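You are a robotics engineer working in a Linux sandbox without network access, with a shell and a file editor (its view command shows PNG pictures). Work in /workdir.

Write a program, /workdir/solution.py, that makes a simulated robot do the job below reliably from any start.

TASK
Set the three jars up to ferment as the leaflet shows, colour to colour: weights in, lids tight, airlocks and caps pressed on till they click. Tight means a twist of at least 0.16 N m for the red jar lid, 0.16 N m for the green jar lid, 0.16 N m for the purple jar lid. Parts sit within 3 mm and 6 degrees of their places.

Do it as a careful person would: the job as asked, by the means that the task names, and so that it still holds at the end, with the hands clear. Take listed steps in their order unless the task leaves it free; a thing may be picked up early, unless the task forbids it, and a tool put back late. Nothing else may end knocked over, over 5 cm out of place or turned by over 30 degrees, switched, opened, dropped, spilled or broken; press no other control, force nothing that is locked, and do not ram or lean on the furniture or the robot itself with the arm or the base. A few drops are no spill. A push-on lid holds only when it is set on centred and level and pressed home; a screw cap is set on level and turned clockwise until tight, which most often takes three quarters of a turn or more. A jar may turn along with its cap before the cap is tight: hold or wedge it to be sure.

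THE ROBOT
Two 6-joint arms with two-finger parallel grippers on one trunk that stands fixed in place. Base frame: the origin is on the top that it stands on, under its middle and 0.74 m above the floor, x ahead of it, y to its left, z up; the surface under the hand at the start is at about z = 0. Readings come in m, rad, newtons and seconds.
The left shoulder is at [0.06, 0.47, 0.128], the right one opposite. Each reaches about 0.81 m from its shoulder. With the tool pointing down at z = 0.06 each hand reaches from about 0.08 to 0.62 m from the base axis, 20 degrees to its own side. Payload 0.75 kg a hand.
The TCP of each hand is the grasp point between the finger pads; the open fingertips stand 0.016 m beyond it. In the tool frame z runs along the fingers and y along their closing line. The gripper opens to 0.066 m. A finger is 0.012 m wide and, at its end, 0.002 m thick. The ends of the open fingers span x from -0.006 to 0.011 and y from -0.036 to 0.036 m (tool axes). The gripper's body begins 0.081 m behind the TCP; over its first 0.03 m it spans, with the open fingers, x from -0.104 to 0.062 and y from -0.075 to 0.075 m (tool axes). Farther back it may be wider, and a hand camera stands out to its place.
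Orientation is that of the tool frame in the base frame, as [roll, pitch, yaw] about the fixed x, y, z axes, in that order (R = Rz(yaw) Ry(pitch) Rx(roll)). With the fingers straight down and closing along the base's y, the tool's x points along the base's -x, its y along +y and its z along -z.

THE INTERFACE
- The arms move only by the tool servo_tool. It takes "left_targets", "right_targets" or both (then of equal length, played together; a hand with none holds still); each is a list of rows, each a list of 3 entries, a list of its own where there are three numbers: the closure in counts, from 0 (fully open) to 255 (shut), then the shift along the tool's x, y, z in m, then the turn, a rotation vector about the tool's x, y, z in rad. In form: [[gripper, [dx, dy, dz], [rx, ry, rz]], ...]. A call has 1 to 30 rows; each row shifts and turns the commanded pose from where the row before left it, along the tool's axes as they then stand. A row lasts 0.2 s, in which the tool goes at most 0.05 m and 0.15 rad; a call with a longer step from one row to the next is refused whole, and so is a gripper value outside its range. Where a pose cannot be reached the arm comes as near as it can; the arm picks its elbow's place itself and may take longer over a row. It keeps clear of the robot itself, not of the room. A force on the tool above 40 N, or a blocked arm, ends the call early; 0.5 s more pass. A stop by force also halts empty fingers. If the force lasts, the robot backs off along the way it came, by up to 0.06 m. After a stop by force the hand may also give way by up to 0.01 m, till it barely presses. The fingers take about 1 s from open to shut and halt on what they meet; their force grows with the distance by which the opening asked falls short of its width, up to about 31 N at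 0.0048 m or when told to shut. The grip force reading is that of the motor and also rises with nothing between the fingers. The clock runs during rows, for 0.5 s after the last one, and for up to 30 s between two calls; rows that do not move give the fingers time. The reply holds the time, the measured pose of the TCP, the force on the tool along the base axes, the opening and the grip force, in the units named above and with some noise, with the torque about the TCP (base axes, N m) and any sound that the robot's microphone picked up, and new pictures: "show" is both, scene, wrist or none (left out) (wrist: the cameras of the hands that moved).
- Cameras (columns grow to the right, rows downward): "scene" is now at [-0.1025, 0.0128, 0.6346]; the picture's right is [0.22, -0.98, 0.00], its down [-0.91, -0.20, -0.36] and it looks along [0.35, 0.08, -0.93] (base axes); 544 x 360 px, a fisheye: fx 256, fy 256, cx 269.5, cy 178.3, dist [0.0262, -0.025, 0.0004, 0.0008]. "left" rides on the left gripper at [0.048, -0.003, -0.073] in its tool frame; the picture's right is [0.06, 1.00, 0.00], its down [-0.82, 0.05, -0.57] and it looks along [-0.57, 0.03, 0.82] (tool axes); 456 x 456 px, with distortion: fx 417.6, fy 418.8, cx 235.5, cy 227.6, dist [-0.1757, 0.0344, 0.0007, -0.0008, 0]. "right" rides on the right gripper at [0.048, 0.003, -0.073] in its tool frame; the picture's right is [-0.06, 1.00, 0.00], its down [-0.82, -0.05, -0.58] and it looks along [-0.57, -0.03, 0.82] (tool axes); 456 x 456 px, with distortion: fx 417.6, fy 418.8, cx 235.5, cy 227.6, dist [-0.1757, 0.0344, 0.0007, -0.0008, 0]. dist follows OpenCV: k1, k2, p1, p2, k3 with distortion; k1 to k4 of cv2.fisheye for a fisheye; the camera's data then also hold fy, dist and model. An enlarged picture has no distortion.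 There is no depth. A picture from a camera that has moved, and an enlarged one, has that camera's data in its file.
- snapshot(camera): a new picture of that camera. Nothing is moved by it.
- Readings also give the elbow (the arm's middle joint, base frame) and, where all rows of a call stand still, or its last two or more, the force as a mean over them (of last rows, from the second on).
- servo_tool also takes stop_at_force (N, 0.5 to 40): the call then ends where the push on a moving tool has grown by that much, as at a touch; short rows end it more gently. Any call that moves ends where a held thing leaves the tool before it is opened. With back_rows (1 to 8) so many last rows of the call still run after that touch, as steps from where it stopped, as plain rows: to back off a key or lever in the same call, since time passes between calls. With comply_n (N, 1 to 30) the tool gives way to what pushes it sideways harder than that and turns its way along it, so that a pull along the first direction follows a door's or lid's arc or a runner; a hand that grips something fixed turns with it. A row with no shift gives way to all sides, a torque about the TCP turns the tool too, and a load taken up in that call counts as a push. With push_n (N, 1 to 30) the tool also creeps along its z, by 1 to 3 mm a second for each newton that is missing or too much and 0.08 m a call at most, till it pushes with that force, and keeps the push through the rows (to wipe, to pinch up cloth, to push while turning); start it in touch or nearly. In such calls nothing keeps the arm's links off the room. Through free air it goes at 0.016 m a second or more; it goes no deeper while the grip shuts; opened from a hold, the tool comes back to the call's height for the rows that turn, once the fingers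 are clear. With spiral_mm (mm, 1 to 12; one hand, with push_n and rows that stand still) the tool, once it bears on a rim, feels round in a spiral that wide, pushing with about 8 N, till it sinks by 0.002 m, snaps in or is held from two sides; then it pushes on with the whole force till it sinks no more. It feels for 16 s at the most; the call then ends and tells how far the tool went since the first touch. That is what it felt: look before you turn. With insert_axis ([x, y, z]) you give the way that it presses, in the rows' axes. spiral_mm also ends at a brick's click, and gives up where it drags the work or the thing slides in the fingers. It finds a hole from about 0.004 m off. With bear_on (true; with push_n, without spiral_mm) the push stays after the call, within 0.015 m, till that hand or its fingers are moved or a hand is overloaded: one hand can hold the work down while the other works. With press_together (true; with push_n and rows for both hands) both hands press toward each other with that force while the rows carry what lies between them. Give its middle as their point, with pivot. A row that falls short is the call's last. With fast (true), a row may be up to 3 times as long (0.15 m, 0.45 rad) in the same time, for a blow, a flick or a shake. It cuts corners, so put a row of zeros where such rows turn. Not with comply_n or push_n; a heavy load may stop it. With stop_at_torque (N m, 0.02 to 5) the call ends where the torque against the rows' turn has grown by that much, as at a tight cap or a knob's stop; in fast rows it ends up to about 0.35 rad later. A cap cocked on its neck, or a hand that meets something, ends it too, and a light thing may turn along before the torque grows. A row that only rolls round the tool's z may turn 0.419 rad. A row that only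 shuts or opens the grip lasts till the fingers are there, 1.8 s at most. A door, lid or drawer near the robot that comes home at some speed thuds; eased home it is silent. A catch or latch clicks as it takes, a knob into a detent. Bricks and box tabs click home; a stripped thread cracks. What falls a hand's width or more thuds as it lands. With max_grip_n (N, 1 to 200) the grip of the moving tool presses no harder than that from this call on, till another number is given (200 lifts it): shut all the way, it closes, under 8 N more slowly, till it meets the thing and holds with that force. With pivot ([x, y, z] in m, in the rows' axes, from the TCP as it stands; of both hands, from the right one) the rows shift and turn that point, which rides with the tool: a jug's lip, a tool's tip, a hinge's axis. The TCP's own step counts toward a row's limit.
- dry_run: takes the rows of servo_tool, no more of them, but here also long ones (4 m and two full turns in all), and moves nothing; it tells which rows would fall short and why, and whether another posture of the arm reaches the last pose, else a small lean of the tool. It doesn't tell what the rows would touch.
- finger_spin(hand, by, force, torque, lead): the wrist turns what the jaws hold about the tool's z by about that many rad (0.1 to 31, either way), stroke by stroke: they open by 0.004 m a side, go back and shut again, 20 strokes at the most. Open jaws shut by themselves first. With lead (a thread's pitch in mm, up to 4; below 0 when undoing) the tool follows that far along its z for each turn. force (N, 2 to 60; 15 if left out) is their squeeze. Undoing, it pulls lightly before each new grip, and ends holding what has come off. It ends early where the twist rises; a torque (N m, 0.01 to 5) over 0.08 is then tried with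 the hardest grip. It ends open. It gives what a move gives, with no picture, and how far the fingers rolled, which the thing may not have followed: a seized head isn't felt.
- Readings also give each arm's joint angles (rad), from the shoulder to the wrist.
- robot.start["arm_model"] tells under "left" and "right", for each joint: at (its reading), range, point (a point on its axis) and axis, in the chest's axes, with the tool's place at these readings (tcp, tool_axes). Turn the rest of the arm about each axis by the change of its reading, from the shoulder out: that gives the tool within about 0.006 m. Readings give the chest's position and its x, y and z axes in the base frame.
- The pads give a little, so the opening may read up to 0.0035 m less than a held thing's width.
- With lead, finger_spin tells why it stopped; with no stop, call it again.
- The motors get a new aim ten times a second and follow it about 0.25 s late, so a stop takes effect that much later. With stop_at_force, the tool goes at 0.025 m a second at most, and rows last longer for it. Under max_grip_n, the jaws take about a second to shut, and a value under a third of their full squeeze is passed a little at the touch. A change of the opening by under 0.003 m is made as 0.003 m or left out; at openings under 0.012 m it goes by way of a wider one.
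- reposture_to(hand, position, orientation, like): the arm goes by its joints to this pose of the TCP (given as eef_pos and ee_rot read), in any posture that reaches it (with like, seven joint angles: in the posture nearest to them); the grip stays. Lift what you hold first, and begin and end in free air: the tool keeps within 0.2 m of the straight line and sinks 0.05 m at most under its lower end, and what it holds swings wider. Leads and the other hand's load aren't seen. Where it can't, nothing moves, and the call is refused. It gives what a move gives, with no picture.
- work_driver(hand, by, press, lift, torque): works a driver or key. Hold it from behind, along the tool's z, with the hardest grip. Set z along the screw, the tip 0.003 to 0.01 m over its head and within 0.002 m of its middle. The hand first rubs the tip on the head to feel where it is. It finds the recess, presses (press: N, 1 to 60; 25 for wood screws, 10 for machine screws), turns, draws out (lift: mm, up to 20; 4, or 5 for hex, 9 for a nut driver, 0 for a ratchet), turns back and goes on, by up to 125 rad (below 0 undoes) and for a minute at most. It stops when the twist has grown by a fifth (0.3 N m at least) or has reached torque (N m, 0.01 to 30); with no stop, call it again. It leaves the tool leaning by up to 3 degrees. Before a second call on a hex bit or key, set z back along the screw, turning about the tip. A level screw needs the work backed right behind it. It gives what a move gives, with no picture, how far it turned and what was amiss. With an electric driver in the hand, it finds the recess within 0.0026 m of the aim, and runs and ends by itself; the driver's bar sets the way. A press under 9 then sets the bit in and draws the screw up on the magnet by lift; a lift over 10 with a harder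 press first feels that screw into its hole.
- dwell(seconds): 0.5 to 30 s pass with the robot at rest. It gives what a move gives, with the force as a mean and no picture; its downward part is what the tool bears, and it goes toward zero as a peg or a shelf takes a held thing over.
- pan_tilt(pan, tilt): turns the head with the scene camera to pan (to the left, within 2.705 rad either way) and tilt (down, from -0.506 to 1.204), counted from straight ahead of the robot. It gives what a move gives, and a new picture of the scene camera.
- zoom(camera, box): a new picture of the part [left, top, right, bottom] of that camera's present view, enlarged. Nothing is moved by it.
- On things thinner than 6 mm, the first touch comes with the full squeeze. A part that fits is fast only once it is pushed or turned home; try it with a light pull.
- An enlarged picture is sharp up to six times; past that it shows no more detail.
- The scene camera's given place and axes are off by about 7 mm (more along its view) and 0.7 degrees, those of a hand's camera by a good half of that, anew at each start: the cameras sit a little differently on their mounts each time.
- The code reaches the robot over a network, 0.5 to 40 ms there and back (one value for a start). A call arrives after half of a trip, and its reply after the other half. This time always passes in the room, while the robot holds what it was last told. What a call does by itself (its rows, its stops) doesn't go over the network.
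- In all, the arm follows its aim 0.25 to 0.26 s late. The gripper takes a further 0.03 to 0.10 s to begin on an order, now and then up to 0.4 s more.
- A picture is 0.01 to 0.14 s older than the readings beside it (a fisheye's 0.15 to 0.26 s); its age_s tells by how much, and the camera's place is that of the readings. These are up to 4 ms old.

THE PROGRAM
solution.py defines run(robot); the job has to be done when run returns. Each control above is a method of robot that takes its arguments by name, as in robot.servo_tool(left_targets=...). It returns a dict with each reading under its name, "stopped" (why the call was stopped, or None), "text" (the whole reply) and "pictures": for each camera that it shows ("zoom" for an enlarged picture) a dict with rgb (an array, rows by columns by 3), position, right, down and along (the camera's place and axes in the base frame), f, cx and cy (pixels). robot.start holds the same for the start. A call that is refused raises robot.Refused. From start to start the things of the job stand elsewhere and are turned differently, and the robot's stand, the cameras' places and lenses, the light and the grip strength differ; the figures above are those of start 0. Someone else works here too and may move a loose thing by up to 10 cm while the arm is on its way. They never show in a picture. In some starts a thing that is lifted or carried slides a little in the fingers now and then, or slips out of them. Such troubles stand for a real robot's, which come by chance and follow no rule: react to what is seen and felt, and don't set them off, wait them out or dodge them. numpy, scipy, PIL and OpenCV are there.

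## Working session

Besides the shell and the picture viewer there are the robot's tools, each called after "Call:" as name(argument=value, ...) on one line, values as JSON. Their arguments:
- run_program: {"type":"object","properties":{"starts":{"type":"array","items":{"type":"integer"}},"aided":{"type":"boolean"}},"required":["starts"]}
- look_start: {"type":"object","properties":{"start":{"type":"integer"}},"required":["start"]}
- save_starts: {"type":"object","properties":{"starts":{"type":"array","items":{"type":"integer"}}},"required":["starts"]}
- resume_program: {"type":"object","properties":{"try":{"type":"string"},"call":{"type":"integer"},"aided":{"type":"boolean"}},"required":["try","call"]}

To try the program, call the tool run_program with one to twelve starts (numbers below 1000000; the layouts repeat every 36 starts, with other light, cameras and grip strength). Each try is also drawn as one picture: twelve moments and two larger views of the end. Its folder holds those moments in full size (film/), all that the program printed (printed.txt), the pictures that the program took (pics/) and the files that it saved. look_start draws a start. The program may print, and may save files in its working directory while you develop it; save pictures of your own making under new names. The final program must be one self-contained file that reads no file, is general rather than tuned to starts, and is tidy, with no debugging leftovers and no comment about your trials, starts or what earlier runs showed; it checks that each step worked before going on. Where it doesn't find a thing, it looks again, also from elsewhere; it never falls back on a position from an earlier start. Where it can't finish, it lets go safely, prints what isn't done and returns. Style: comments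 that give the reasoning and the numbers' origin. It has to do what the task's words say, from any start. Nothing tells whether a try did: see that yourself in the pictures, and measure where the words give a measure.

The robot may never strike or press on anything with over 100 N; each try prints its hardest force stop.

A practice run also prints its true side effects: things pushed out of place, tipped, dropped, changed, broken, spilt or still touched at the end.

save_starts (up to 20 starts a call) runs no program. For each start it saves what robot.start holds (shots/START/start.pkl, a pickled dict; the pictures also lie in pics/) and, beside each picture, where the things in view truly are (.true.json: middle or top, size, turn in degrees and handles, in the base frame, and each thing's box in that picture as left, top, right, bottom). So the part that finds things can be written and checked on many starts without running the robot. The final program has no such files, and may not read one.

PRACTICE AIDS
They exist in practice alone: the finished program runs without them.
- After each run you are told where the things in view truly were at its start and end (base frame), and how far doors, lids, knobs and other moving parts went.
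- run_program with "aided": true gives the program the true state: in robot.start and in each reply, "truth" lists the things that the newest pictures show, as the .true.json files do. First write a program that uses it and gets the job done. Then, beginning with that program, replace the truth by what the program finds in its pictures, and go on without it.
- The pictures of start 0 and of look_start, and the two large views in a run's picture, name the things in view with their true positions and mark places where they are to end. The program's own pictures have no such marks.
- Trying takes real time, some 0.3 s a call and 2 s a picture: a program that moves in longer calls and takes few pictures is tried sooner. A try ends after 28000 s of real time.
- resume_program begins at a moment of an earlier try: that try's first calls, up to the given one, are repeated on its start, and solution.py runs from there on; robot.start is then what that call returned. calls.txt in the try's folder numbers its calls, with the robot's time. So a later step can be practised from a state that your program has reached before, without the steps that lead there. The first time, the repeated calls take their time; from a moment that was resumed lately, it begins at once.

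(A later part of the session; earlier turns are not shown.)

View /workdir/runs/004_start6/film.png

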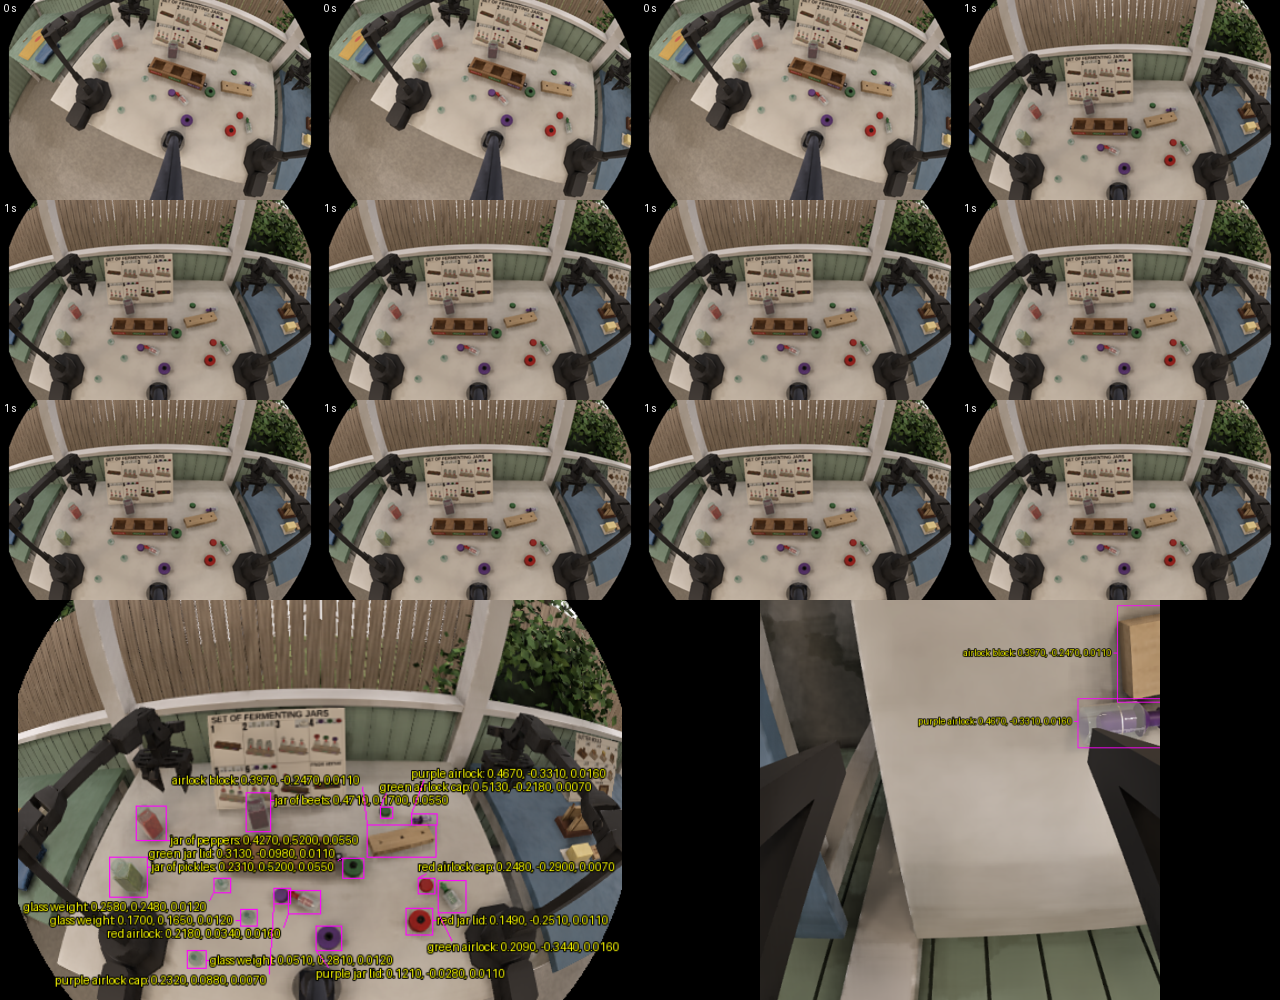

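```bash
cd /workdir; cat > solution.py <<'E'
import numpy as np
def run(robot):
    r=robot.pan_tilt(pan=0.1,tilt=0.7)
    for b in ([180,110,330,230],[185,115,255,170],[245,115,320,170],[185,160,255,215],[245,160,320,215],[190,215,310,300]):
        r=robot.zoom(camera='scene',box=b)
E
```

```text
(no output)
```

Call:
run_program(starts=[28])

```text
start 28: the program ran to its end; ended at 2 s after 7 calls; force stops 0; side effects: none; picture: runs/005_start28/film.png
truly, at the start (base frame, m): jar of peppers middle [0.432, 0.078, 0.055], turned 90.0 degrees; glass weight middle [0.474, 0.29, 0.012], turned 93.0 degrees; jar of pickles middle [0.258, 0.251, 0.055], turned -178.0 degrees; glass weight middle [0.043, 0.223, 0.012], turned -10.0 degrees; jar of beets middle [0.446, 0.374, 0.055], turned 86.0 degrees; glass weight middle [0.066, 0.311, 0.012], turned -37.0 degrees; red jar lid middle [0.25, -0.464, 0.011], turned 40.0 degrees; red airlock middle [0.353, -0.51, 0.025], turned -117.0 degrees; red airlock cap middle [0.015, -0.18, 0.007], turned -121.0 degrees; green jar lid middle [0.199, -0.146, 0.011], turned 101.0 degrees; green airlock middle [0.053, -0.145, 0.019], turned 14.0 degrees; green airlock cap middle [0.446, -0.476, 0.007], turned -25.0 degrees; purple jar lid middle [0.301, -0.555, 0.011], turned -12.0 degrees; purple airlock middle [0.186, -0.053, 0.016], turned -178.0 degrees; purple airlock cap middle [0.037, -0.112, 0.007], turned -112.0 degrees; airlock block middle [0.36, -0.391, 0.011], turned -86.0 degrees
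truly, at the end (base frame, m): jar of peppers middle [0.432, 0.078, 0.055], turned 90.0 degrees; glass weight middle [0.474, 0.29, 0.012], turned 93.0 degrees; jar of pickles middle [0.258, 0.251, 0.055], turned -178.0 degrees; glass weight middle [0.043, 0.223, 0.012], turned -10.0 degrees; jar of beets middle [0.446, 0.374, 0.055], turned 86.0 degrees; glass weight middle [0.066, 0.311, 0.012], turned -37.0 degrees; red jar lid middle [0.25, -0.464, 0.011], turned 40.0 degrees; red airlock middle [0.353, -0.51, 0.025], turned -117.0 degrees; red airlock cap middle [0.015, -0.18, 0.007], turned -121.0 degrees; green jar lid middle [0.199, -0.146, 0.011], turned 101.0 degrees; green airlock middle [0.053, -0.145, 0.019], turned 14.0 degrees; green airlock cap middle [0.446, -0.476, 0.007], turned -25.0 degrees; purple jar lid middle [0.301, -0.555, 0.011], turned -12.0 degrees; purple airlock middle [0.186, -0.053, 0.016], turned -178.0 degrees; purple airlock cap middle [0.037, -0.112, 0.007], turned -112.0 degrees; airlock block middle [0.36, -0.391, 0.011], turned -86.0 degrees
```

```bash
cd /workdir; cat > tmp/grid.py <<'E'
import sys,cv2,numpy as np
# usage: grid.py out cols cellw files...
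out=sys.argv[1];cols=int(sys.argv[2]);w=int(sys.argv[3]);fs=sys.argv[4:]
ims=[]
for f in fs:
    im=cv2.imread(f);h=int(im.shape[0]*w/im.shape[1]);im=cv2.resize(im,(w,h),interpolation=cv2.INTER_CUBIC if w>im.shape[1] else cv2.INTER_AREA)
    cv2.putText(im,f.split('/')[-1][:-4],(3,14),0,0.45,(0,255,255),1);ims.append(im)
H=max(i.shape[0] for i in ims)
ims=[np.vstack([i,np.zeros((H-i.shape[0],w,3),np.uint8)]) for i in ims]
while len(ims)%cols: ims.append(np.zeros((H,w,3),np.uint8))
cv2.imwrite(out,np.vstack([np.hstack(ims[r:r+cols]) for r in range(0,len(ims),cols)]))
E
python3 tmp/grid.py tmp/g.png 3 544 runs/005_start28/pics/*zoom.png
```

```text
(no output)
```

View /workdir/tmp/g.png

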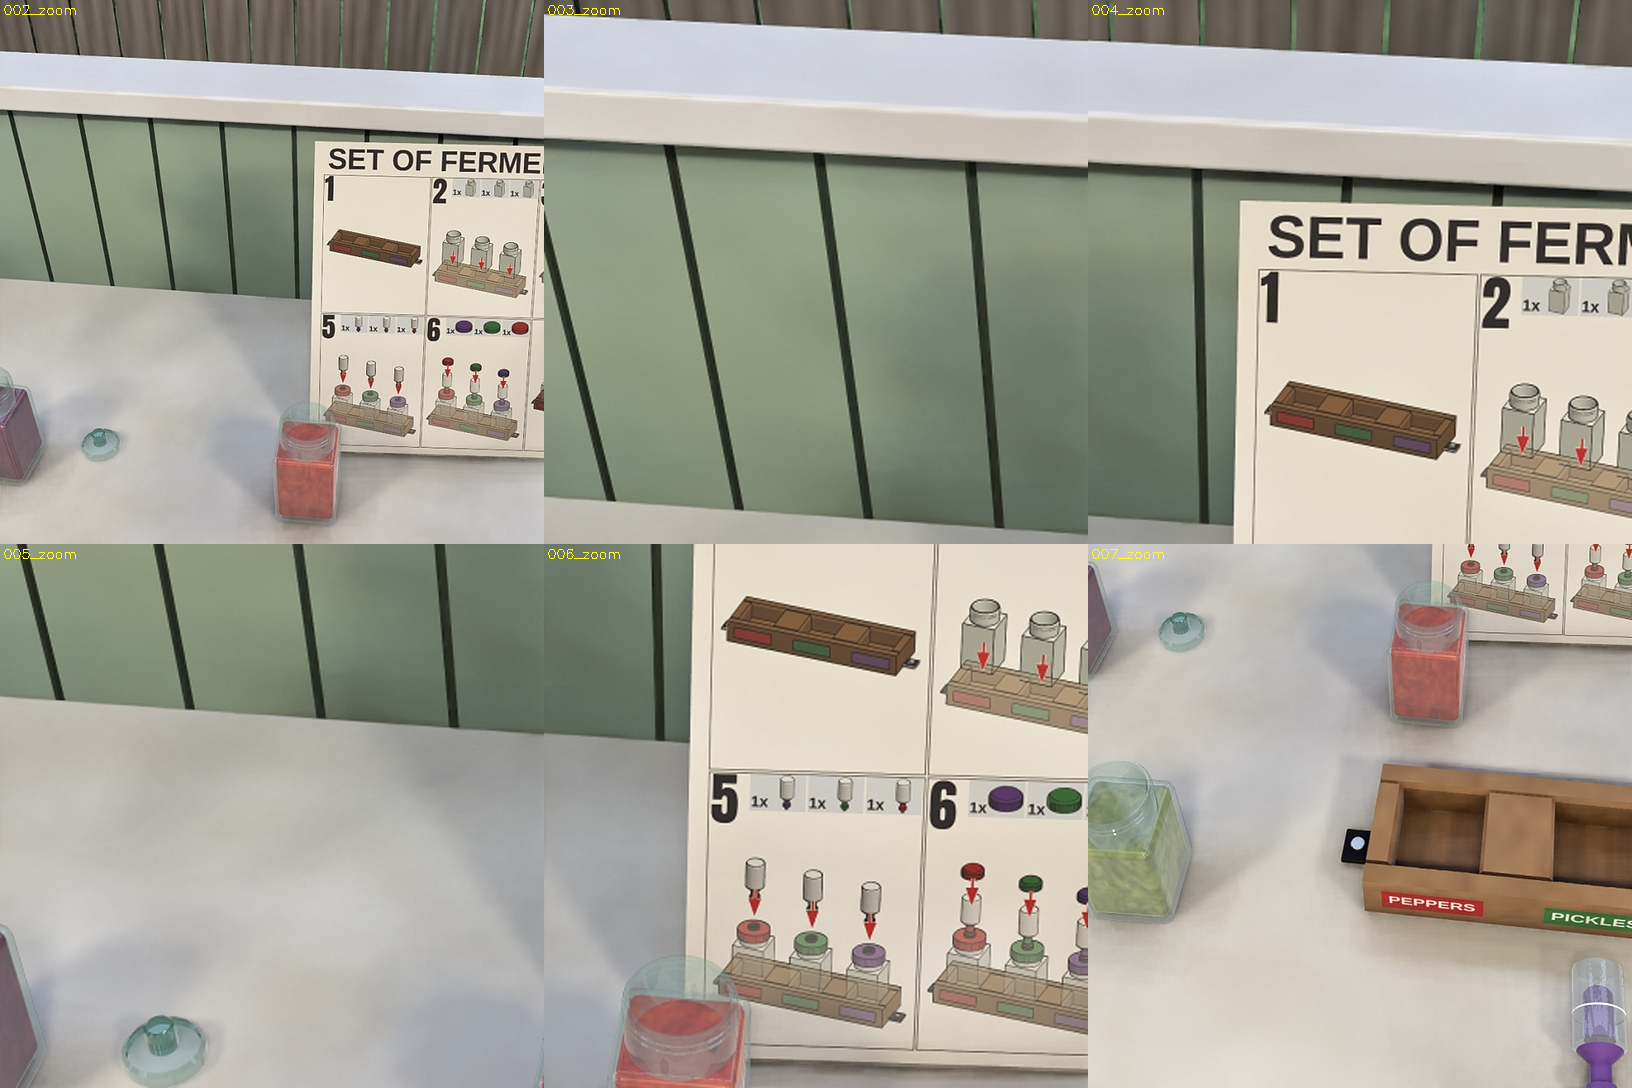

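```bash
cd /workdir; cat > solution.py <<'E'
import numpy as np
def run(robot):
    r=robot.pan_tilt(pan=-0.2,tilt=0.7)
    for b in ([200,130,340,250],[260,135,335,195],[260,180,335,240]):
        r=robot.zoom(camera='scene',box=b)
    r=robot.pan_tilt(pan=0,tilt=1.1)
    for t in r['truth']['things'] if isinstance(r['truth'],dict) else r['truth']:
        print(t)
        b=t.get('box')
        if b is None: continue
        cx,cy=(b[0]+b[2])/2,(b[1]+b[3])/2
        h=max(25,max(b[2]-b[0],b[3]-b[1])/2+3)
        robot.zoom(camera='scene',box=[int(cx-h),int(cy-h),int(cx+h),int(cy+h)])
E
```

```text
(no output)
```

Call:
run_program(starts=[28], aided=true)

```text
start 28: the program ran to its end; ended at 3 s after 5 calls; force stops 0; side effects: none; picture: runs/006_start28/film.png
truly, at the start (base frame, m): jar of peppers middle [0.432, 0.078, 0.055], turned 90.0 degrees; glass weight middle [0.474, 0.29, 0.012], turned 93.0 degrees; jar of pickles middle [0.258, 0.251, 0.055], turned -178.0 degrees; glass weight middle [0.043, 0.223, 0.012], turned -10.0 degrees; jar of beets middle [0.446, 0.374, 0.055], turned 86.0 degrees; glass weight middle [0.066, 0.311, 0.012], turned -37.0 degrees; red jar lid middle [0.25, -0.464, 0.011], turned 40.0 degrees; red airlock middle [0.353, -0.51, 0.025], turned -117.0 degrees; red airlock cap middle [0.015, -0.18, 0.007], turned -121.0 degrees; green jar lid middle [0.199, -0.146, 0.011], turned 101.0 degrees; green airlock middle [0.053, -0.145, 0.019], turned 14.0 degrees; green airlock cap middle [0.446, -0.476, 0.007], turned -25.0 degrees; purple jar lid middle [0.301, -0.555, 0.011], turned -12.0 degrees; purple airlock middle [0.186, -0.053, 0.016], turned -178.0 degrees; purple airlock cap middle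 [0.037, -0.112, 0.007], turned -112.0 degrees; airlock block middle [0.36, -0.391, 0.011], turned -86.0 degrees
truly, at the end (base frame, m): jar of peppers middle [0.432, 0.078, 0.055], turned 90.0 degrees; glass weight middle [0.474, 0.29, 0.012], turned 93.0 degrees; jar of pickles middle [0.258, 0.251, 0.055], turned -178.0 degrees; glass weight middle [0.043, 0.223, 0.012], turned -10.0 degrees; jar of beets middle [0.446, 0.374, 0.055], turned 86.0 degrees; glass weight middle [0.066, 0.311, 0.012], turned -37.0 degrees; red jar lid middle [0.25, -0.464, 0.011], turned 40.0 degrees; red airlock middle [0.353, -0.51, 0.025], turned -117.0 degrees; red airlock cap middle [0.015, -0.18, 0.007], turned -121.0 degrees; green jar lid middle [0.199, -0.146, 0.011], turned 101.0 degrees; green airlock middle [0.053, -0.145, 0.019], turned 14.0 degrees; green airlock cap middle [0.446, -0.476, 0.007], turned -25.0 degrees; purple jar lid middle [0.301, -0.555, 0.011], turned -12.0 degrees; purple airlock middle [0.186, -0.053, 0.016], turned -178.0 degrees; purple airlock cap middle [0.037, -0.112, 0.007], turned -112.0 degrees; airlock block middle [0.36, -0.391, 0.011], turned -86.0 degrees
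{'name': 'jar of peppers', 'centre': [0.432, 0.078, 0.055], 'size': [0.056, 0.056, 0.11], 'yaw': 90.0, 'tilt': 0, 'foot_top_z': [0.0, 0.11]}
{'name': 'glass weight', 'centre': [0.474, 0.29, 0.012], 'size': [0.038, 0.038, 0.024], 'yaw': 93.0, 'tilt': 0, 'foot_top_z': [0.0, 0.024]}
{'name': 'jar of pickles', 'centre': [0.258, 0.251, 0.055], 'size': [0.056, 0.056, 0.11], 'yaw': -178.0, 'tilt': 0, 'foot_top_z': [0.0, 0.11]}
{'name': 'glass weight', 'centre': [0.043, 0.223, 0.012], 'size': [0.038, 0.038, 0.024], 'yaw': -10.0, 'tilt': 0, 'foot_top_z': [0.0, 0.024]}
{'name': 'jar of beets', 'centre': [0.446, 0.374, 0.055], 'size': [0.056, 0.056, 0.11], 'yaw': 86.0, 'tilt': 0, 'foot_top_z': [0.0, 0.11]}
{'name': 'glass weight', 'centre': [0.066, 0.311, 0.012], 'size': [0.038, 0.038, 0.024], 'yaw': -37.0, 'tilt': 0, 'foot_top_z': [0.0, 0.024]}
{'name': 'red jar lid', 'centre': [0.25, -0.464, 0.011], 'size': [0.055, 0.055, 0.021], 'yaw': 40.0, 'tilt': 0, 'foot_top_z': [0.0, 0.021]}
{'name': 'red airlock', 'centre': [0.353, -0.51, 0.025], 'size': [0.032, 0.032, 0.081], 'yaw': -117.0, 'tilt': 104, 'foot_top_z': [-0.005, 0.054]}
{'name': 'red airlock cap', 'centre': [0.015, -0.18, 0.007], 'size': [0.038, 0.038, 0.014], 'yaw': -121.0, 'tilt': 0, 'foot_top_z': [0.0, 0.014]}
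{'name': 'green jar lid', 'centre': [0.199, -0.146, 0.011], 'size': [0.055, 0.055, 0.021], 'yaw': 101.0, 'tilt': 0, 'foot_top_z': [0.0, 0.021]}
{'name': 'green airlock', 'centre': [0.053, -0.145, 0.019], 'size': [0.032, 0.032, 0.081], 'yaw': 14.0, 'tilt': 71, 'foot_top_z': [-0.012, 0.049]}
{'name': 'green airlock cap', 'centre': [0.446, -0.476, 0.007], 'size': [0.038, 0.038, 0.014], 'yaw': -25.0, 'tilt': 0, 'foot_top_z': [0.0, 0.014]}
{'name': 'purple jar lid', 'centre': [0.301, -0.555, 0.011], 'size': [0.055, 0.055, 0.021], 'yaw': -12.0, 'tilt': 0, 'foot_top_z': [0.0, 0.021]}
{'name': 'purple airlock', 'centre': [0.186, -0.053, 0.016], 'size': [0.032, 0.032, 0.081], 'yaw': -178.0, 'tilt': 90, 'foot_top_z': [0.0, 0.032]}
{'name': 'purple airlock cap', 'centre': [0.037, -0.112, 0.007], 'size': [0.038, 0.038, 0.014], 'yaw': -112.0, 'tilt': 0, 'foot_top_z': [0.0, 0.014]}
{'name': 'airlock block', 'centre': [0.36, -0.391, 0.011], 'size': [0.194, 0.058, 0.022], 'yaw': -86.0, 'tilt': 0, 'foot_top_z': [0.0, 0.022]}
```

```bash
cd /workdir; cat > solution.py <<'E'
import numpy as np, cv2
def proj(pic,P):
    d=np.asarray(P)-pic['position']
    x,y,z=d@pic['right'],d@pic['down'],d@pic['along']
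    r=np.hypot(x,y);th=np.arctan2(r,z);k=pic['dist']
    t=th*(1+k[0]*th**2+k[1]*th**4+k[2]*th**6+k[3]*th**8)
    return pic['cx']+pic['f']*t*x/r,pic['cy']+pic['f']*t*y/r
def run(robot):
    r=robot.pan_tilt(pan=0,tilt=1.1)
    for t in r['truth']:
        cx,cy=proj(r['pictures']['scene'],t['centre'])
        h=25 if 'jar of' not in t['name'] and 'block' not in t['name'] else 40
        z=robot.zoom(camera='scene',box=[int(cx-h),int(cy-h),int(cx+h),int(cy+h)])
        print(t['name'],z['text'],z['pictures']['zoom']['f'],z['pictures']['zoom']['cx'],z['pictures']['zoom']['along'])
E
python3 tmp/grid.py tmp/g.png 3 544 runs/006_start28/pics/*zoom.png
```

```text
(no output)
```

View /workdir/tmp/g.png

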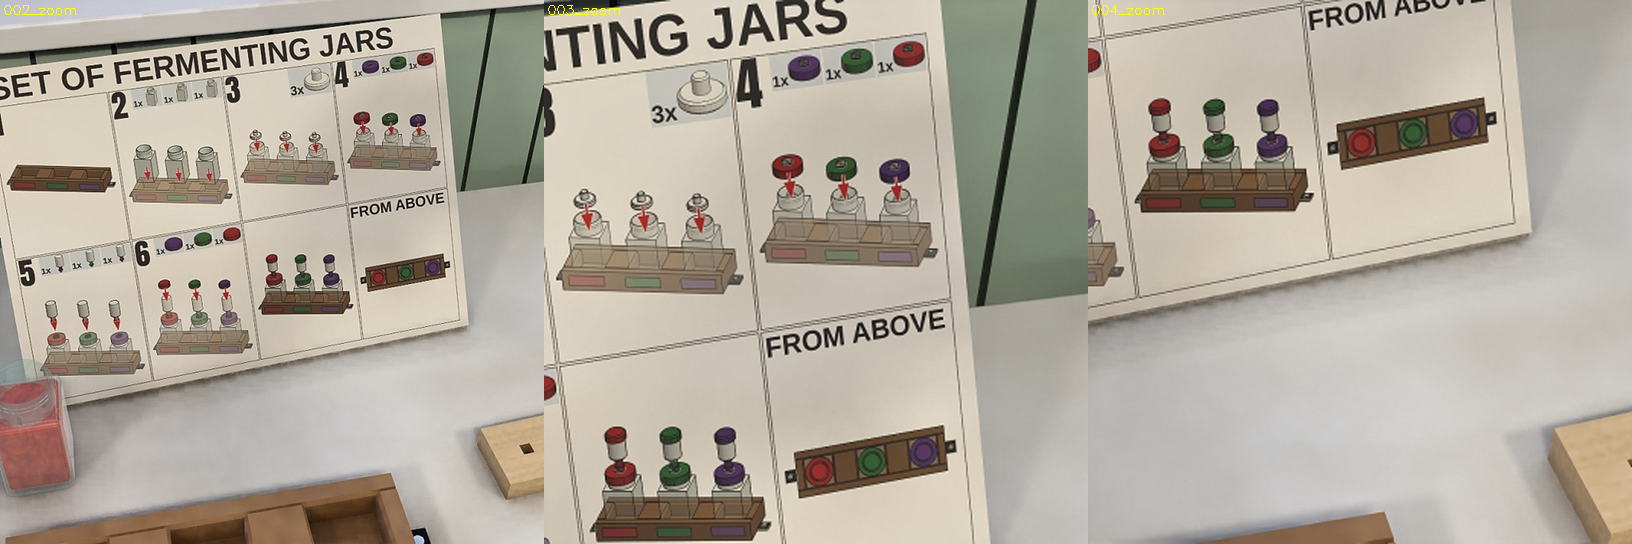

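Call:
run_program(starts=[28], aided=true)

```text
start 28: the program ran to its end; ended at 2 s after 17 calls; force stops 0; side effects: none; picture: runs/007_start28/film.png
truly, at the start (base frame, m): jar of peppers middle [0.432, 0.078, 0.055], turned 90.0 degrees; glass weight middle [0.474, 0.29, 0.012], turned 93.0 degrees; jar of pickles middle [0.258, 0.251, 0.055], turned -178.0 degrees; glass weight middle [0.043, 0.223, 0.012], turned -10.0 degrees; jar of beets middle [0.446, 0.374, 0.055], turned 86.0 degrees; glass weight middle [0.066, 0.311, 0.012], turned -37.0 degrees; red jar lid middle [0.25, -0.464, 0.011], turned 40.0 degrees; red airlock middle [0.353, -0.51, 0.025], turned -117.0 degrees; red airlock cap middle [0.015, -0.18, 0.007], turned -121.0 degrees; green jar lid middle [0.199, -0.146, 0.011], turned 101.0 degrees; green airlock middle [0.053, -0.145, 0.019], turned 14.0 degrees; green airlock cap middle [0.446, -0.476, 0.007], turned -25.0 degrees; purple jar lid middle [0.301, -0.555, 0.011], turned -12.0 degrees; purple airlock middle [0.186, -0.053, 0.016], turned -178.0 degrees; purple airlock cap middle [0.037, -0.112, 0.007], turned -112.0 degrees; airlock block middle [0.36, -0.391, 0.011], turned -86.0 degrees
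truly, at the end (base frame, m): jar of peppers middle [0.432, 0.078, 0.055], turned 90.0 degrees; glass weight middle [0.474, 0.29, 0.012], turned 93.0 degrees; jar of pickles middle [0.258, 0.251, 0.055], turned -178.0 degrees; glass weight middle [0.043, 0.223, 0.012], turned -10.0 degrees; jar of beets middle [0.446, 0.374, 0.055], turned 86.0 degrees; glass weight middle [0.066, 0.311, 0.012], turned -37.0 degrees; red jar lid middle [0.25, -0.464, 0.011], turned 40.0 degrees; red airlock middle [0.353, -0.51, 0.025], turned -117.0 degrees; red airlock cap middle [0.015, -0.18, 0.007], turned -121.0 degrees; green jar lid middle [0.199, -0.146, 0.011], turned 101.0 degrees; green airlock middle [0.053, -0.145, 0.019], turned 14.0 degrees; green airlock cap middle [0.446, -0.476, 0.007], turned -25.0 degrees; purple jar lid middle [0.301, -0.555, 0.011], turned -12.0 degrees; purple airlock middle [0.186, -0.053, 0.016], turned -178.0 degrees; purple airlock cap middle [0.037, -0.112, 0.007], turned -112.0 degrees; airlock block middle [0.36, -0.391, 0.011], turned -86.0 degrees
jar of peppers 6.12 times; it has an f, cx and cy of its own 1567.9 448.7 [ 4.531e-01 -2.000e-04 -8.914e-01]
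glass weight 7.93 times; it has an f, cx and cy of its own 2029.4 1012.9 [ 4.532e-01 -2.000e-04 -8.914e-01]
jar of pickles 5.79 times; it has an f, cx and cy of its own 1481.5 845.8 [ 4.532e-01 -2.000e-04 -8.914e-01]
glass weight 7.93 times; it has an f, cx and cy of its own 2029.4 1021.1 [ 4.532e-01 -2.000e-04 -8.914e-01]
jar of beets 4.90 times; it has an f, cx and cy of its own 1255.0 920.3 [ 4.532e-01 -2.000e-04 -8.914e-01]
glass weight 7.93 times; it has an f, cx and cy of its own 2029.4 1294.6 [ 4.532e-01 -2.000e-04 -8.914e-01]
red jar lid 7.58 times; it has an f, cx and cy of its own 1941.5 -1001.8 [ 4.532e-01 -2.000e-04 -8.914e-01]
red airlock 7.04 times; it has an f, cx and cy of its own 1801.6 -975.2 [ 4.532e-01 -2.000e-04 -8.914e-01]
red airlock cap 7.93 times; it has an f, cx and cy of its own 2029.4 -329.7 [ 4.532e-01 -2.000e-04 -8.914e-01]
green jar lid 7.93 times; it has an f, cx and cy of its own 2029.4 -155.7 [ 4.532e-01 -2.000e-04 -8.914e-01]
green airlock 7.93 times; it has an f, cx and cy of its own 2029.4 -209.1 [ 4.532e-01 -2.000e-04 -8.914e-01]
green airlock cap 7.45 times; it has an f, cx and cy of its own 1907.0 -870.2 [ 4.532e-01 -2.000e-04 -8.914e-01]
purple jar lid 6.75 times; it has an f, cx and cy of its own 1729.2 -1041.0 [ 4.532e-01 -2.000e-04 -8.914e-01]
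purple airlock 7.93 times; it has an f, cx and cy of its own 2029.4 114.8 [ 4.532e-01 -2.000e-04 -8.914e-01]
purple airlock cap 7.93 times; it has an f, cx and cy of its own 2029.4 -92.0 [ 4.532e-01 -2.000e-04 -8.914e-01]
airlock block 5.07 times; it has an f, cx and cy of its own 1299.0 -416.1 [ 4.532e-01 -2.000e-04 -8.914e-01]
```

```bash
cd /workdir; python3 tmp/grid.py tmp/g.png 4 420 runs/007_start28/pics/*zoom.png
```

```text
(no output)
```

View /workdir/tmp/g.png

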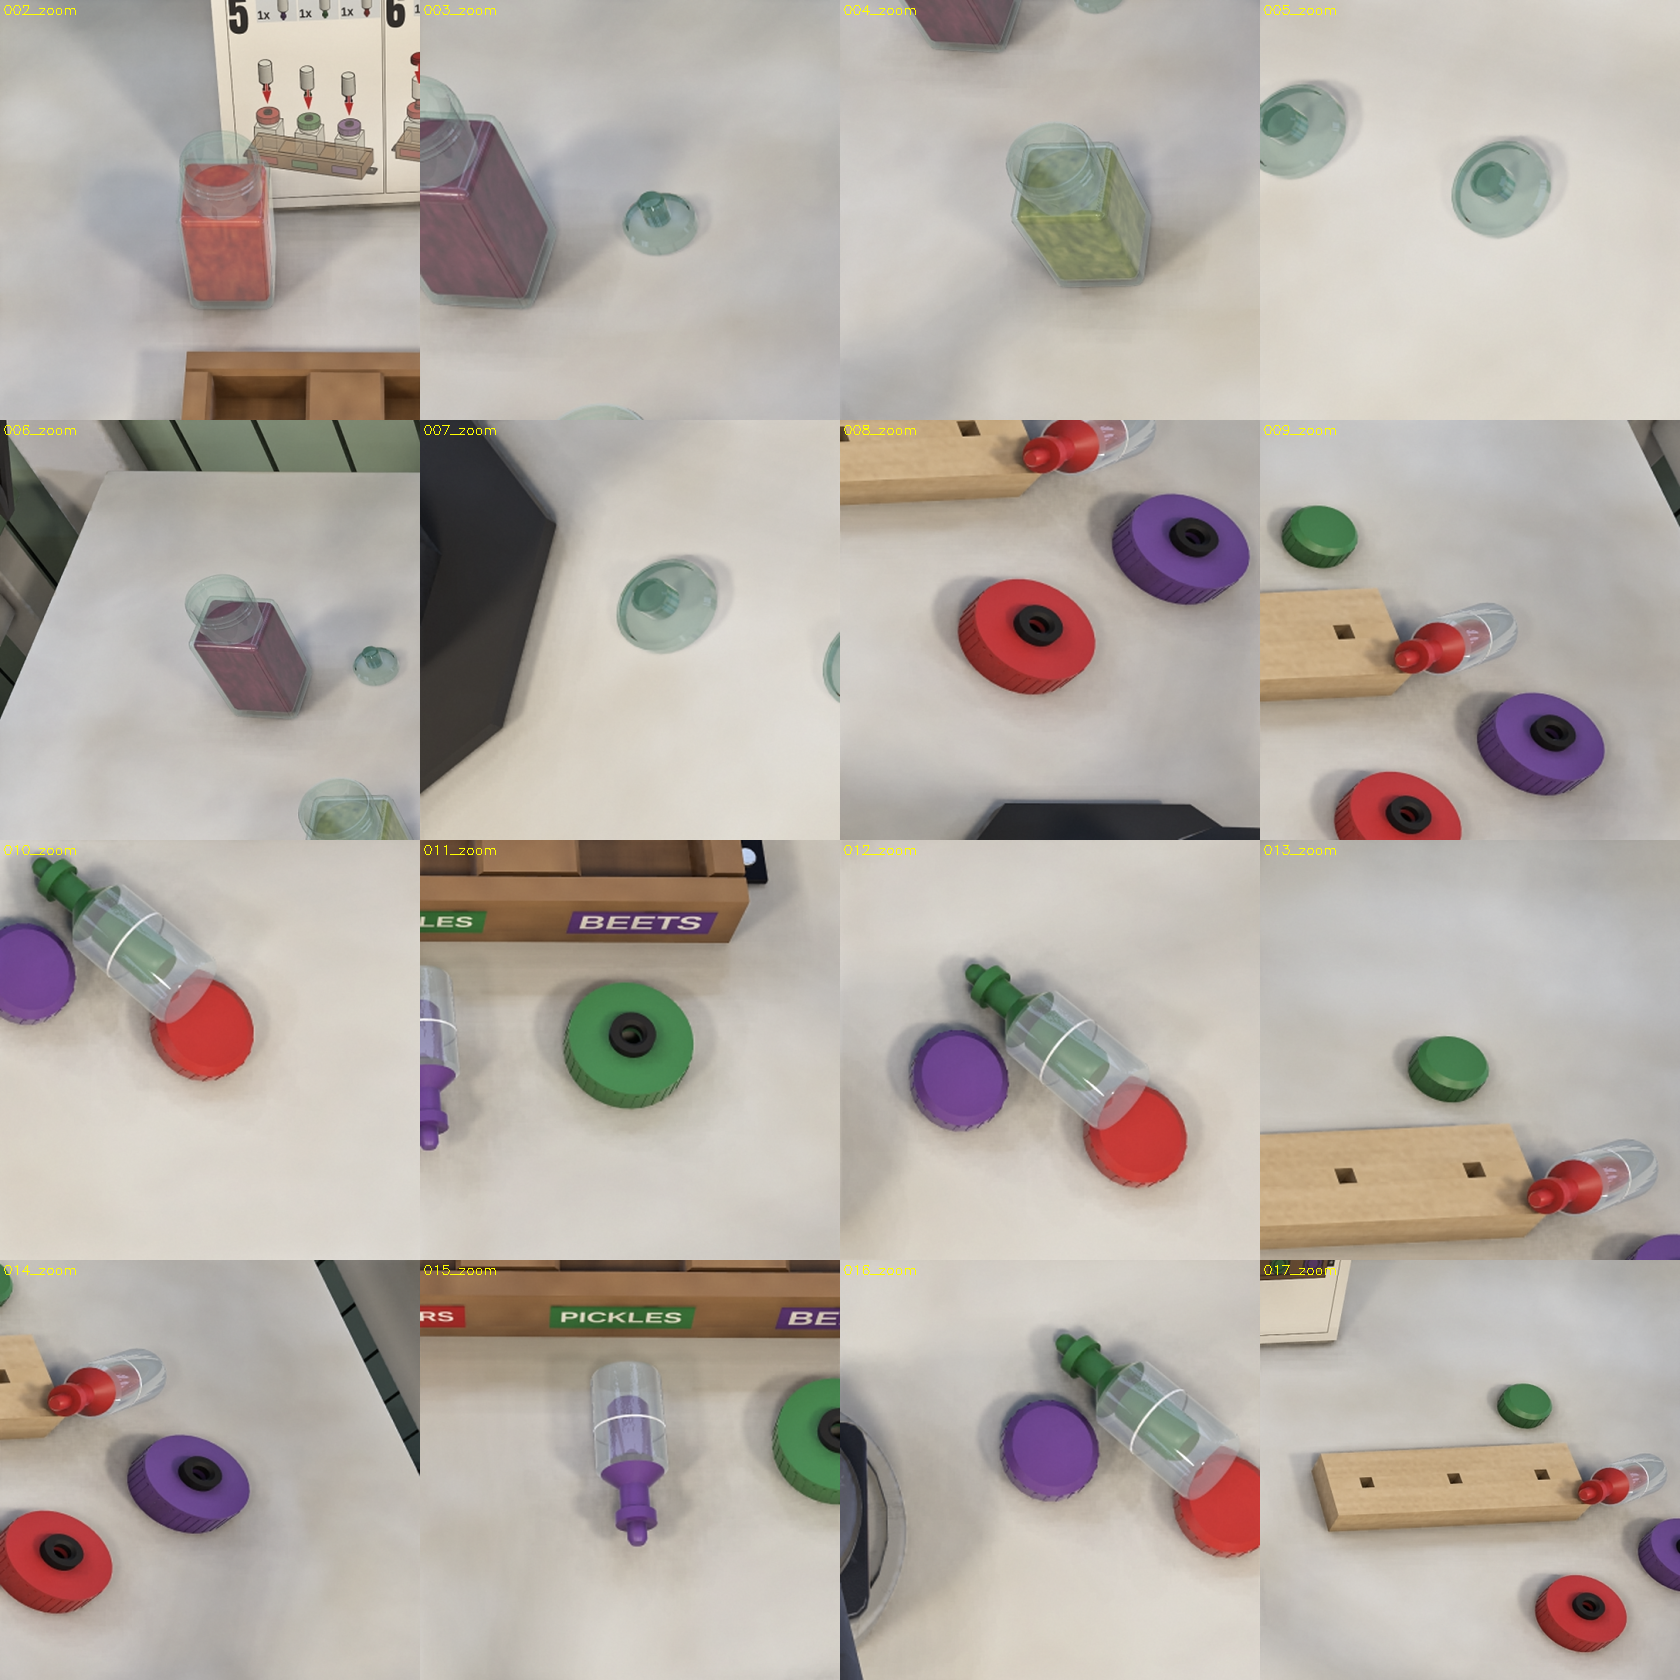

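```bash
cd /workdir; cat > tmp/stats2.py <<'E'
import json,pickle,numpy as np,collections
import matplotlib
E
python3 -c "import matplotlib; print('mpl')"; python3 -c "import torch" ; python3 -c "import mujoco"; python3 -c "import sklearn"; which gcc g++ cc; pip list 2>/dev/null | head -50
cat > tmp/stats2.py <<'E'
import json,pickle,numpy as np,collections,cv2
def things(s):
    seen={}
    for c in ['scene','left','right']:
        for t in json.load(open(f'shots/{s}/pics/000_{c}.true.json'))['things']:
            seen[(t['name'],tuple(t['centre']))]=t
    return list(seen.values())
im=np.full((900,1400,3),255,np.uint8)
def px(p): return (int(700-p[1]*1000),int(800-p[0]*1000))
for s in range(36):
    T=things(s)
    for t in T:
        n=t['name']
        if n.endswith('airlock') and t['tilt']!=90: print(s,t)
        if 'leaflet' in n: print(s,t)
        col=(0,0,255) if 'jar of' in n else (200,200,0) if 'weight' in n else (0,160,0) if 'lid' in n else (200,0,200) if 'cap' in n else (255,0,0) if n.endswith('airlock') else (0,0,0)
        cv2.circle(im,px(t['centre']),5,col,-1)
for y in (0.47,-0.47):
    for r in (0.1,0.2,0.3,0.4,0.5,0.6,0.7): cv2.circle(im,px((0.06,y)),int(r*1000),(180,180,180),1)
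cv2.circle(im,px((0,0)),8,(0,0,0),2)
cv2.imwrite('tmp/g.png',im)
E
python3 tmp/stats2.py
```

```text
14 {'name': 'leaflet', 'centre': [0.632, 0.106, 0.133], 'size': [0.42, 0.193, 0.265], 'yaw': -82.0, 'tilt': 0, 'foot_top_z': [0.0, 0.265], 'box': [350, 257, 485, 475]}
18 {'name': 'leaflet', 'centre': [0.578, 0.123, 0.133], 'size': [0.42, 0.193, 0.265], 'yaw': -85.0, 'tilt': 0, 'foot_top_z': [0.0, 0.265], 'box': [204, 237, 485, 478]}
20 {'name': 'green airlock', 'centre': [0.388, -0.252, 0.026], 'size': [0.032, 0.032, 0.081], 'yaw': -175.0, 'tilt': 107, 'foot_top_z': [-0.001, 0.054], 'box': [121, 105, 165, 211]}
23 {'name': 'leaflet', 'centre': [0.616, -0.132, 0.133], 'size': [0.42, 0.193, 0.265], 'yaw': -79.0, 'tilt': 0, 'foot_top_z': [0.0, 0.265], 'box': [62, 198, 485, 472]}
24 {'name': 'leaflet', 'centre': [0.649, 0.013, 0.133], 'size': [0.42, 0.193, 0.265], 'yaw': -87.0, 'tilt': 0, 'foot_top_z': [0.0, 0.265], 'box': [54, 258, 485, 471]}
25 {'name': 'leaflet', 'centre': [0.616, 0.013, 0.133], 'size': [0.42, 0.193, 0.265], 'yaw': -89.0, 'tilt': 0, 'foot_top_z': [0.0, 0.265], 'box': [144, 263, 485, 477]}
26 {'name': 'green airlock', 'centre': [0.402, -0.277, 0.024], 'size': [0.032, 0.032, 0.081], 'yaw': 119.0, 'tilt': 104, 'foot_top_z': [-0.007, 0.055], 'box': [83, 94, 139, 193]}
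28 {'name': 'red airlock', 'centre': [0.353, -0.51, 0.025], 'size': [0.032, 0.032, 0.081], 'yaw': -117.0, 'tilt': 104, 'foot_top_z': [-0.005, 0.054], 'box': [82, -6, 194, 80]}
28 {'name': 'green airlock', 'centre': [0.053, -0.145, 0.019], 'size': [0.032, 0.032, 0.081], 'yaw': 14.0, 'tilt': 71, 'foot_top_z': [-0.012, 0.049]}
34 {'name': 'red airlock', 'centre': [0.401, -0.115, 0.054], 'size': [0.032, 0.032, 0.081], 'yaw': 162.0, 'tilt': 0, 'foot_top_z': [0.013, 0.094], 'box': [68, 111, 142, 198]}Traceback (most recent call last):
  File "<string>", line 1, in <module>
    import matplotlib; print('mpl')
    ^^^^^^^^^^^^^^^^^
ModuleNotFoundError: No module named 'matplotlib'
Traceback (most recent call last):
  File "<string>", line 1, in <module>
    import torch
ModuleNotFoundError: No module named 'torch'
Traceback (most recent call last):
  File "<string>", line 1, in <module>
    import sklearn
ModuleNotFoundError: No module named 'sklearn'
which: no gcc in (/usr/local/sbin:/usr/local/bin:/usr/sbin:/usr/bin:/sbin:/bin)
which: no g++ in (/usr/local/sbin:/usr/local/bin:/usr/sbin:/usr/bin:/sbin:/bin)
which: no cc in (/usr/local/sbin:/usr/local/bin:/usr/sbin:/usr/bin:/sbin:/bin)
```

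View /workdir/tmp/g.png

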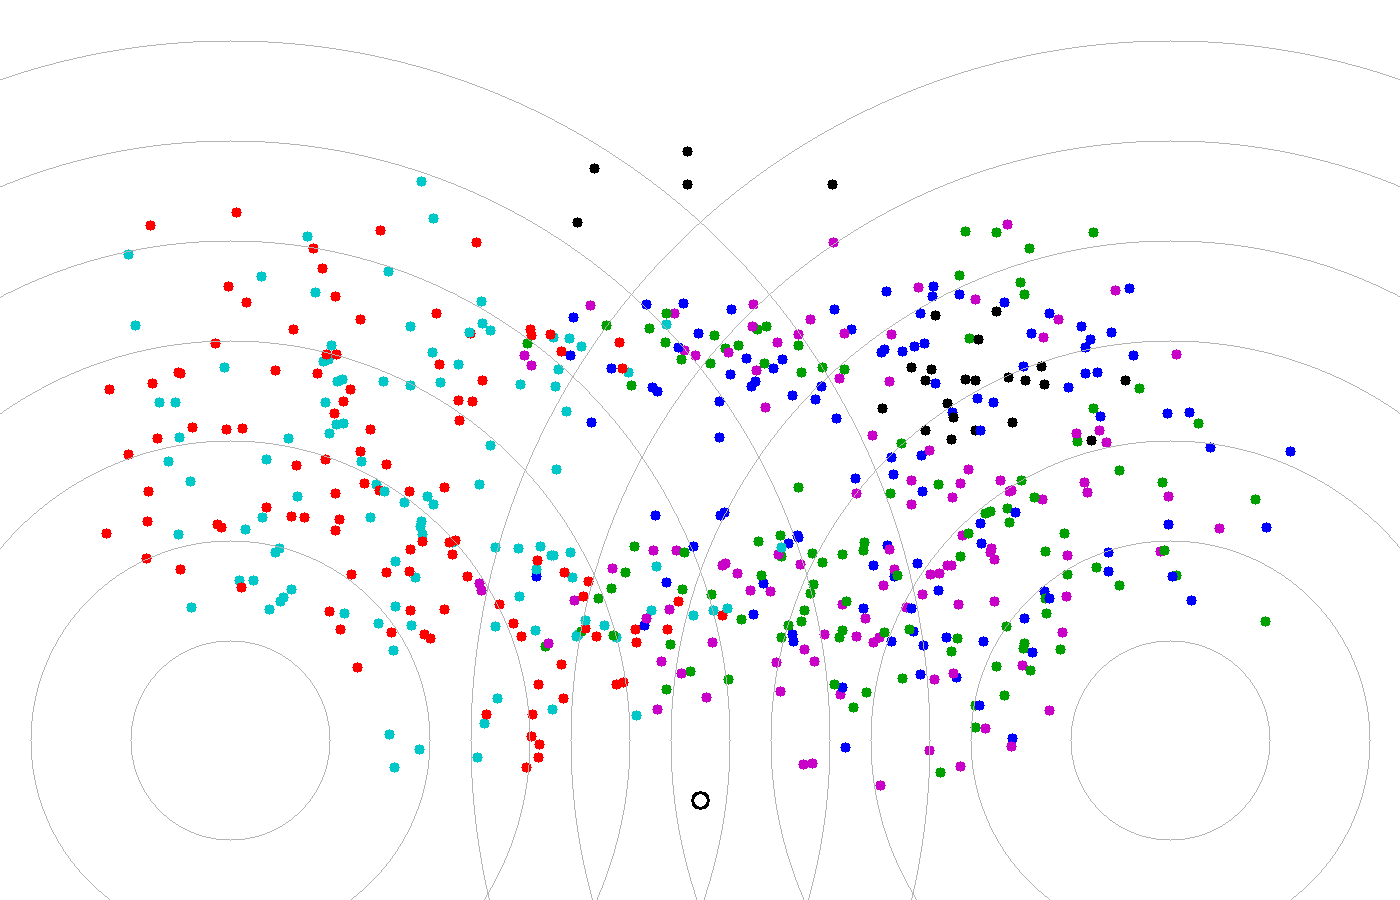

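```bash
cd /workdir; mkdir -p src; cat > solution.py <<'E'
import numpy as np, cv2, time
from scipy.spatial.transform import Rotation as Rot
np.set_printoptions(precision=4,suppress=True,linewidth=150)
def pose(r,h): return np.array(r[h+'_eef_pos']),Rot.from_euler('xyz',r[h+'_ee_rot']).as_matrix()
def run(robot):
    h='right'
    r=robot.start
    p,R=pose(r,h)
    cp,cR=p.copy(),R.copy()
    def go(rows,tag,**kw):
        nonlocal cp,cR,r
        for g,d,w in rows:
            cp=cp+cR@np.array(d);cR=cR@Rot.from_rotvec(w).as_matrix()
        r=robot.servo_tool(**{h+'_targets':rows},**kw)
        p,R=pose(r,h)
        print(tag,'t',r['clock'],'p',p,'err mm',(p-cp)*1000,'rot err deg',np.degrees(Rot.from_matrix(R@cR.T).as_rotvec()),'F',r[h+'_contact_force'],r[h+'_width'],r[h+'_finger_force'],r['stopped'])
        return r
    Z=[0,0,0]
    for i in range(3): go([[0,Z,Z]],'zero')
    print(r['text'])
    go([[0,[0,0.02,0],Z]]*10,'y+0.2')
    for i in range(2): go([[0,Z,Z]],'zero')
    go([[0,[0,0,0.01],Z]]*5,'down .05')
    go([[0,Z,Z]],'zero')
    go([[0,[0,0,-0.01],Z]]*5,'up .05')
    go([[0,Z,Z]],'zero')
    for ax in range(3):
        for s in (1,-1):
            for i in range(6):
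                d=[0,0,0];d[ax]=0.001*s
                go([[0,d,Z]],f'step {ax} {s}')
    for g in (0,64,128,192,255):
        go([[g,Z,Z]],f'grip {g}',show='wrist')
    go([[0,Z,Z]],'open')
    print(robot.dry_run(right_targets=[[0,[0,0.5,0],Z]])['text'])
    print(robot.dry_run(right_targets=[[0,[0,0.05,0],Z]]))
    r=robot.pan_tilt(pan=-0.5,tilt=0.7)
    robot.zoom(camera='scene',box=[200,100,340,240])
E
```

```text
(no output)
```

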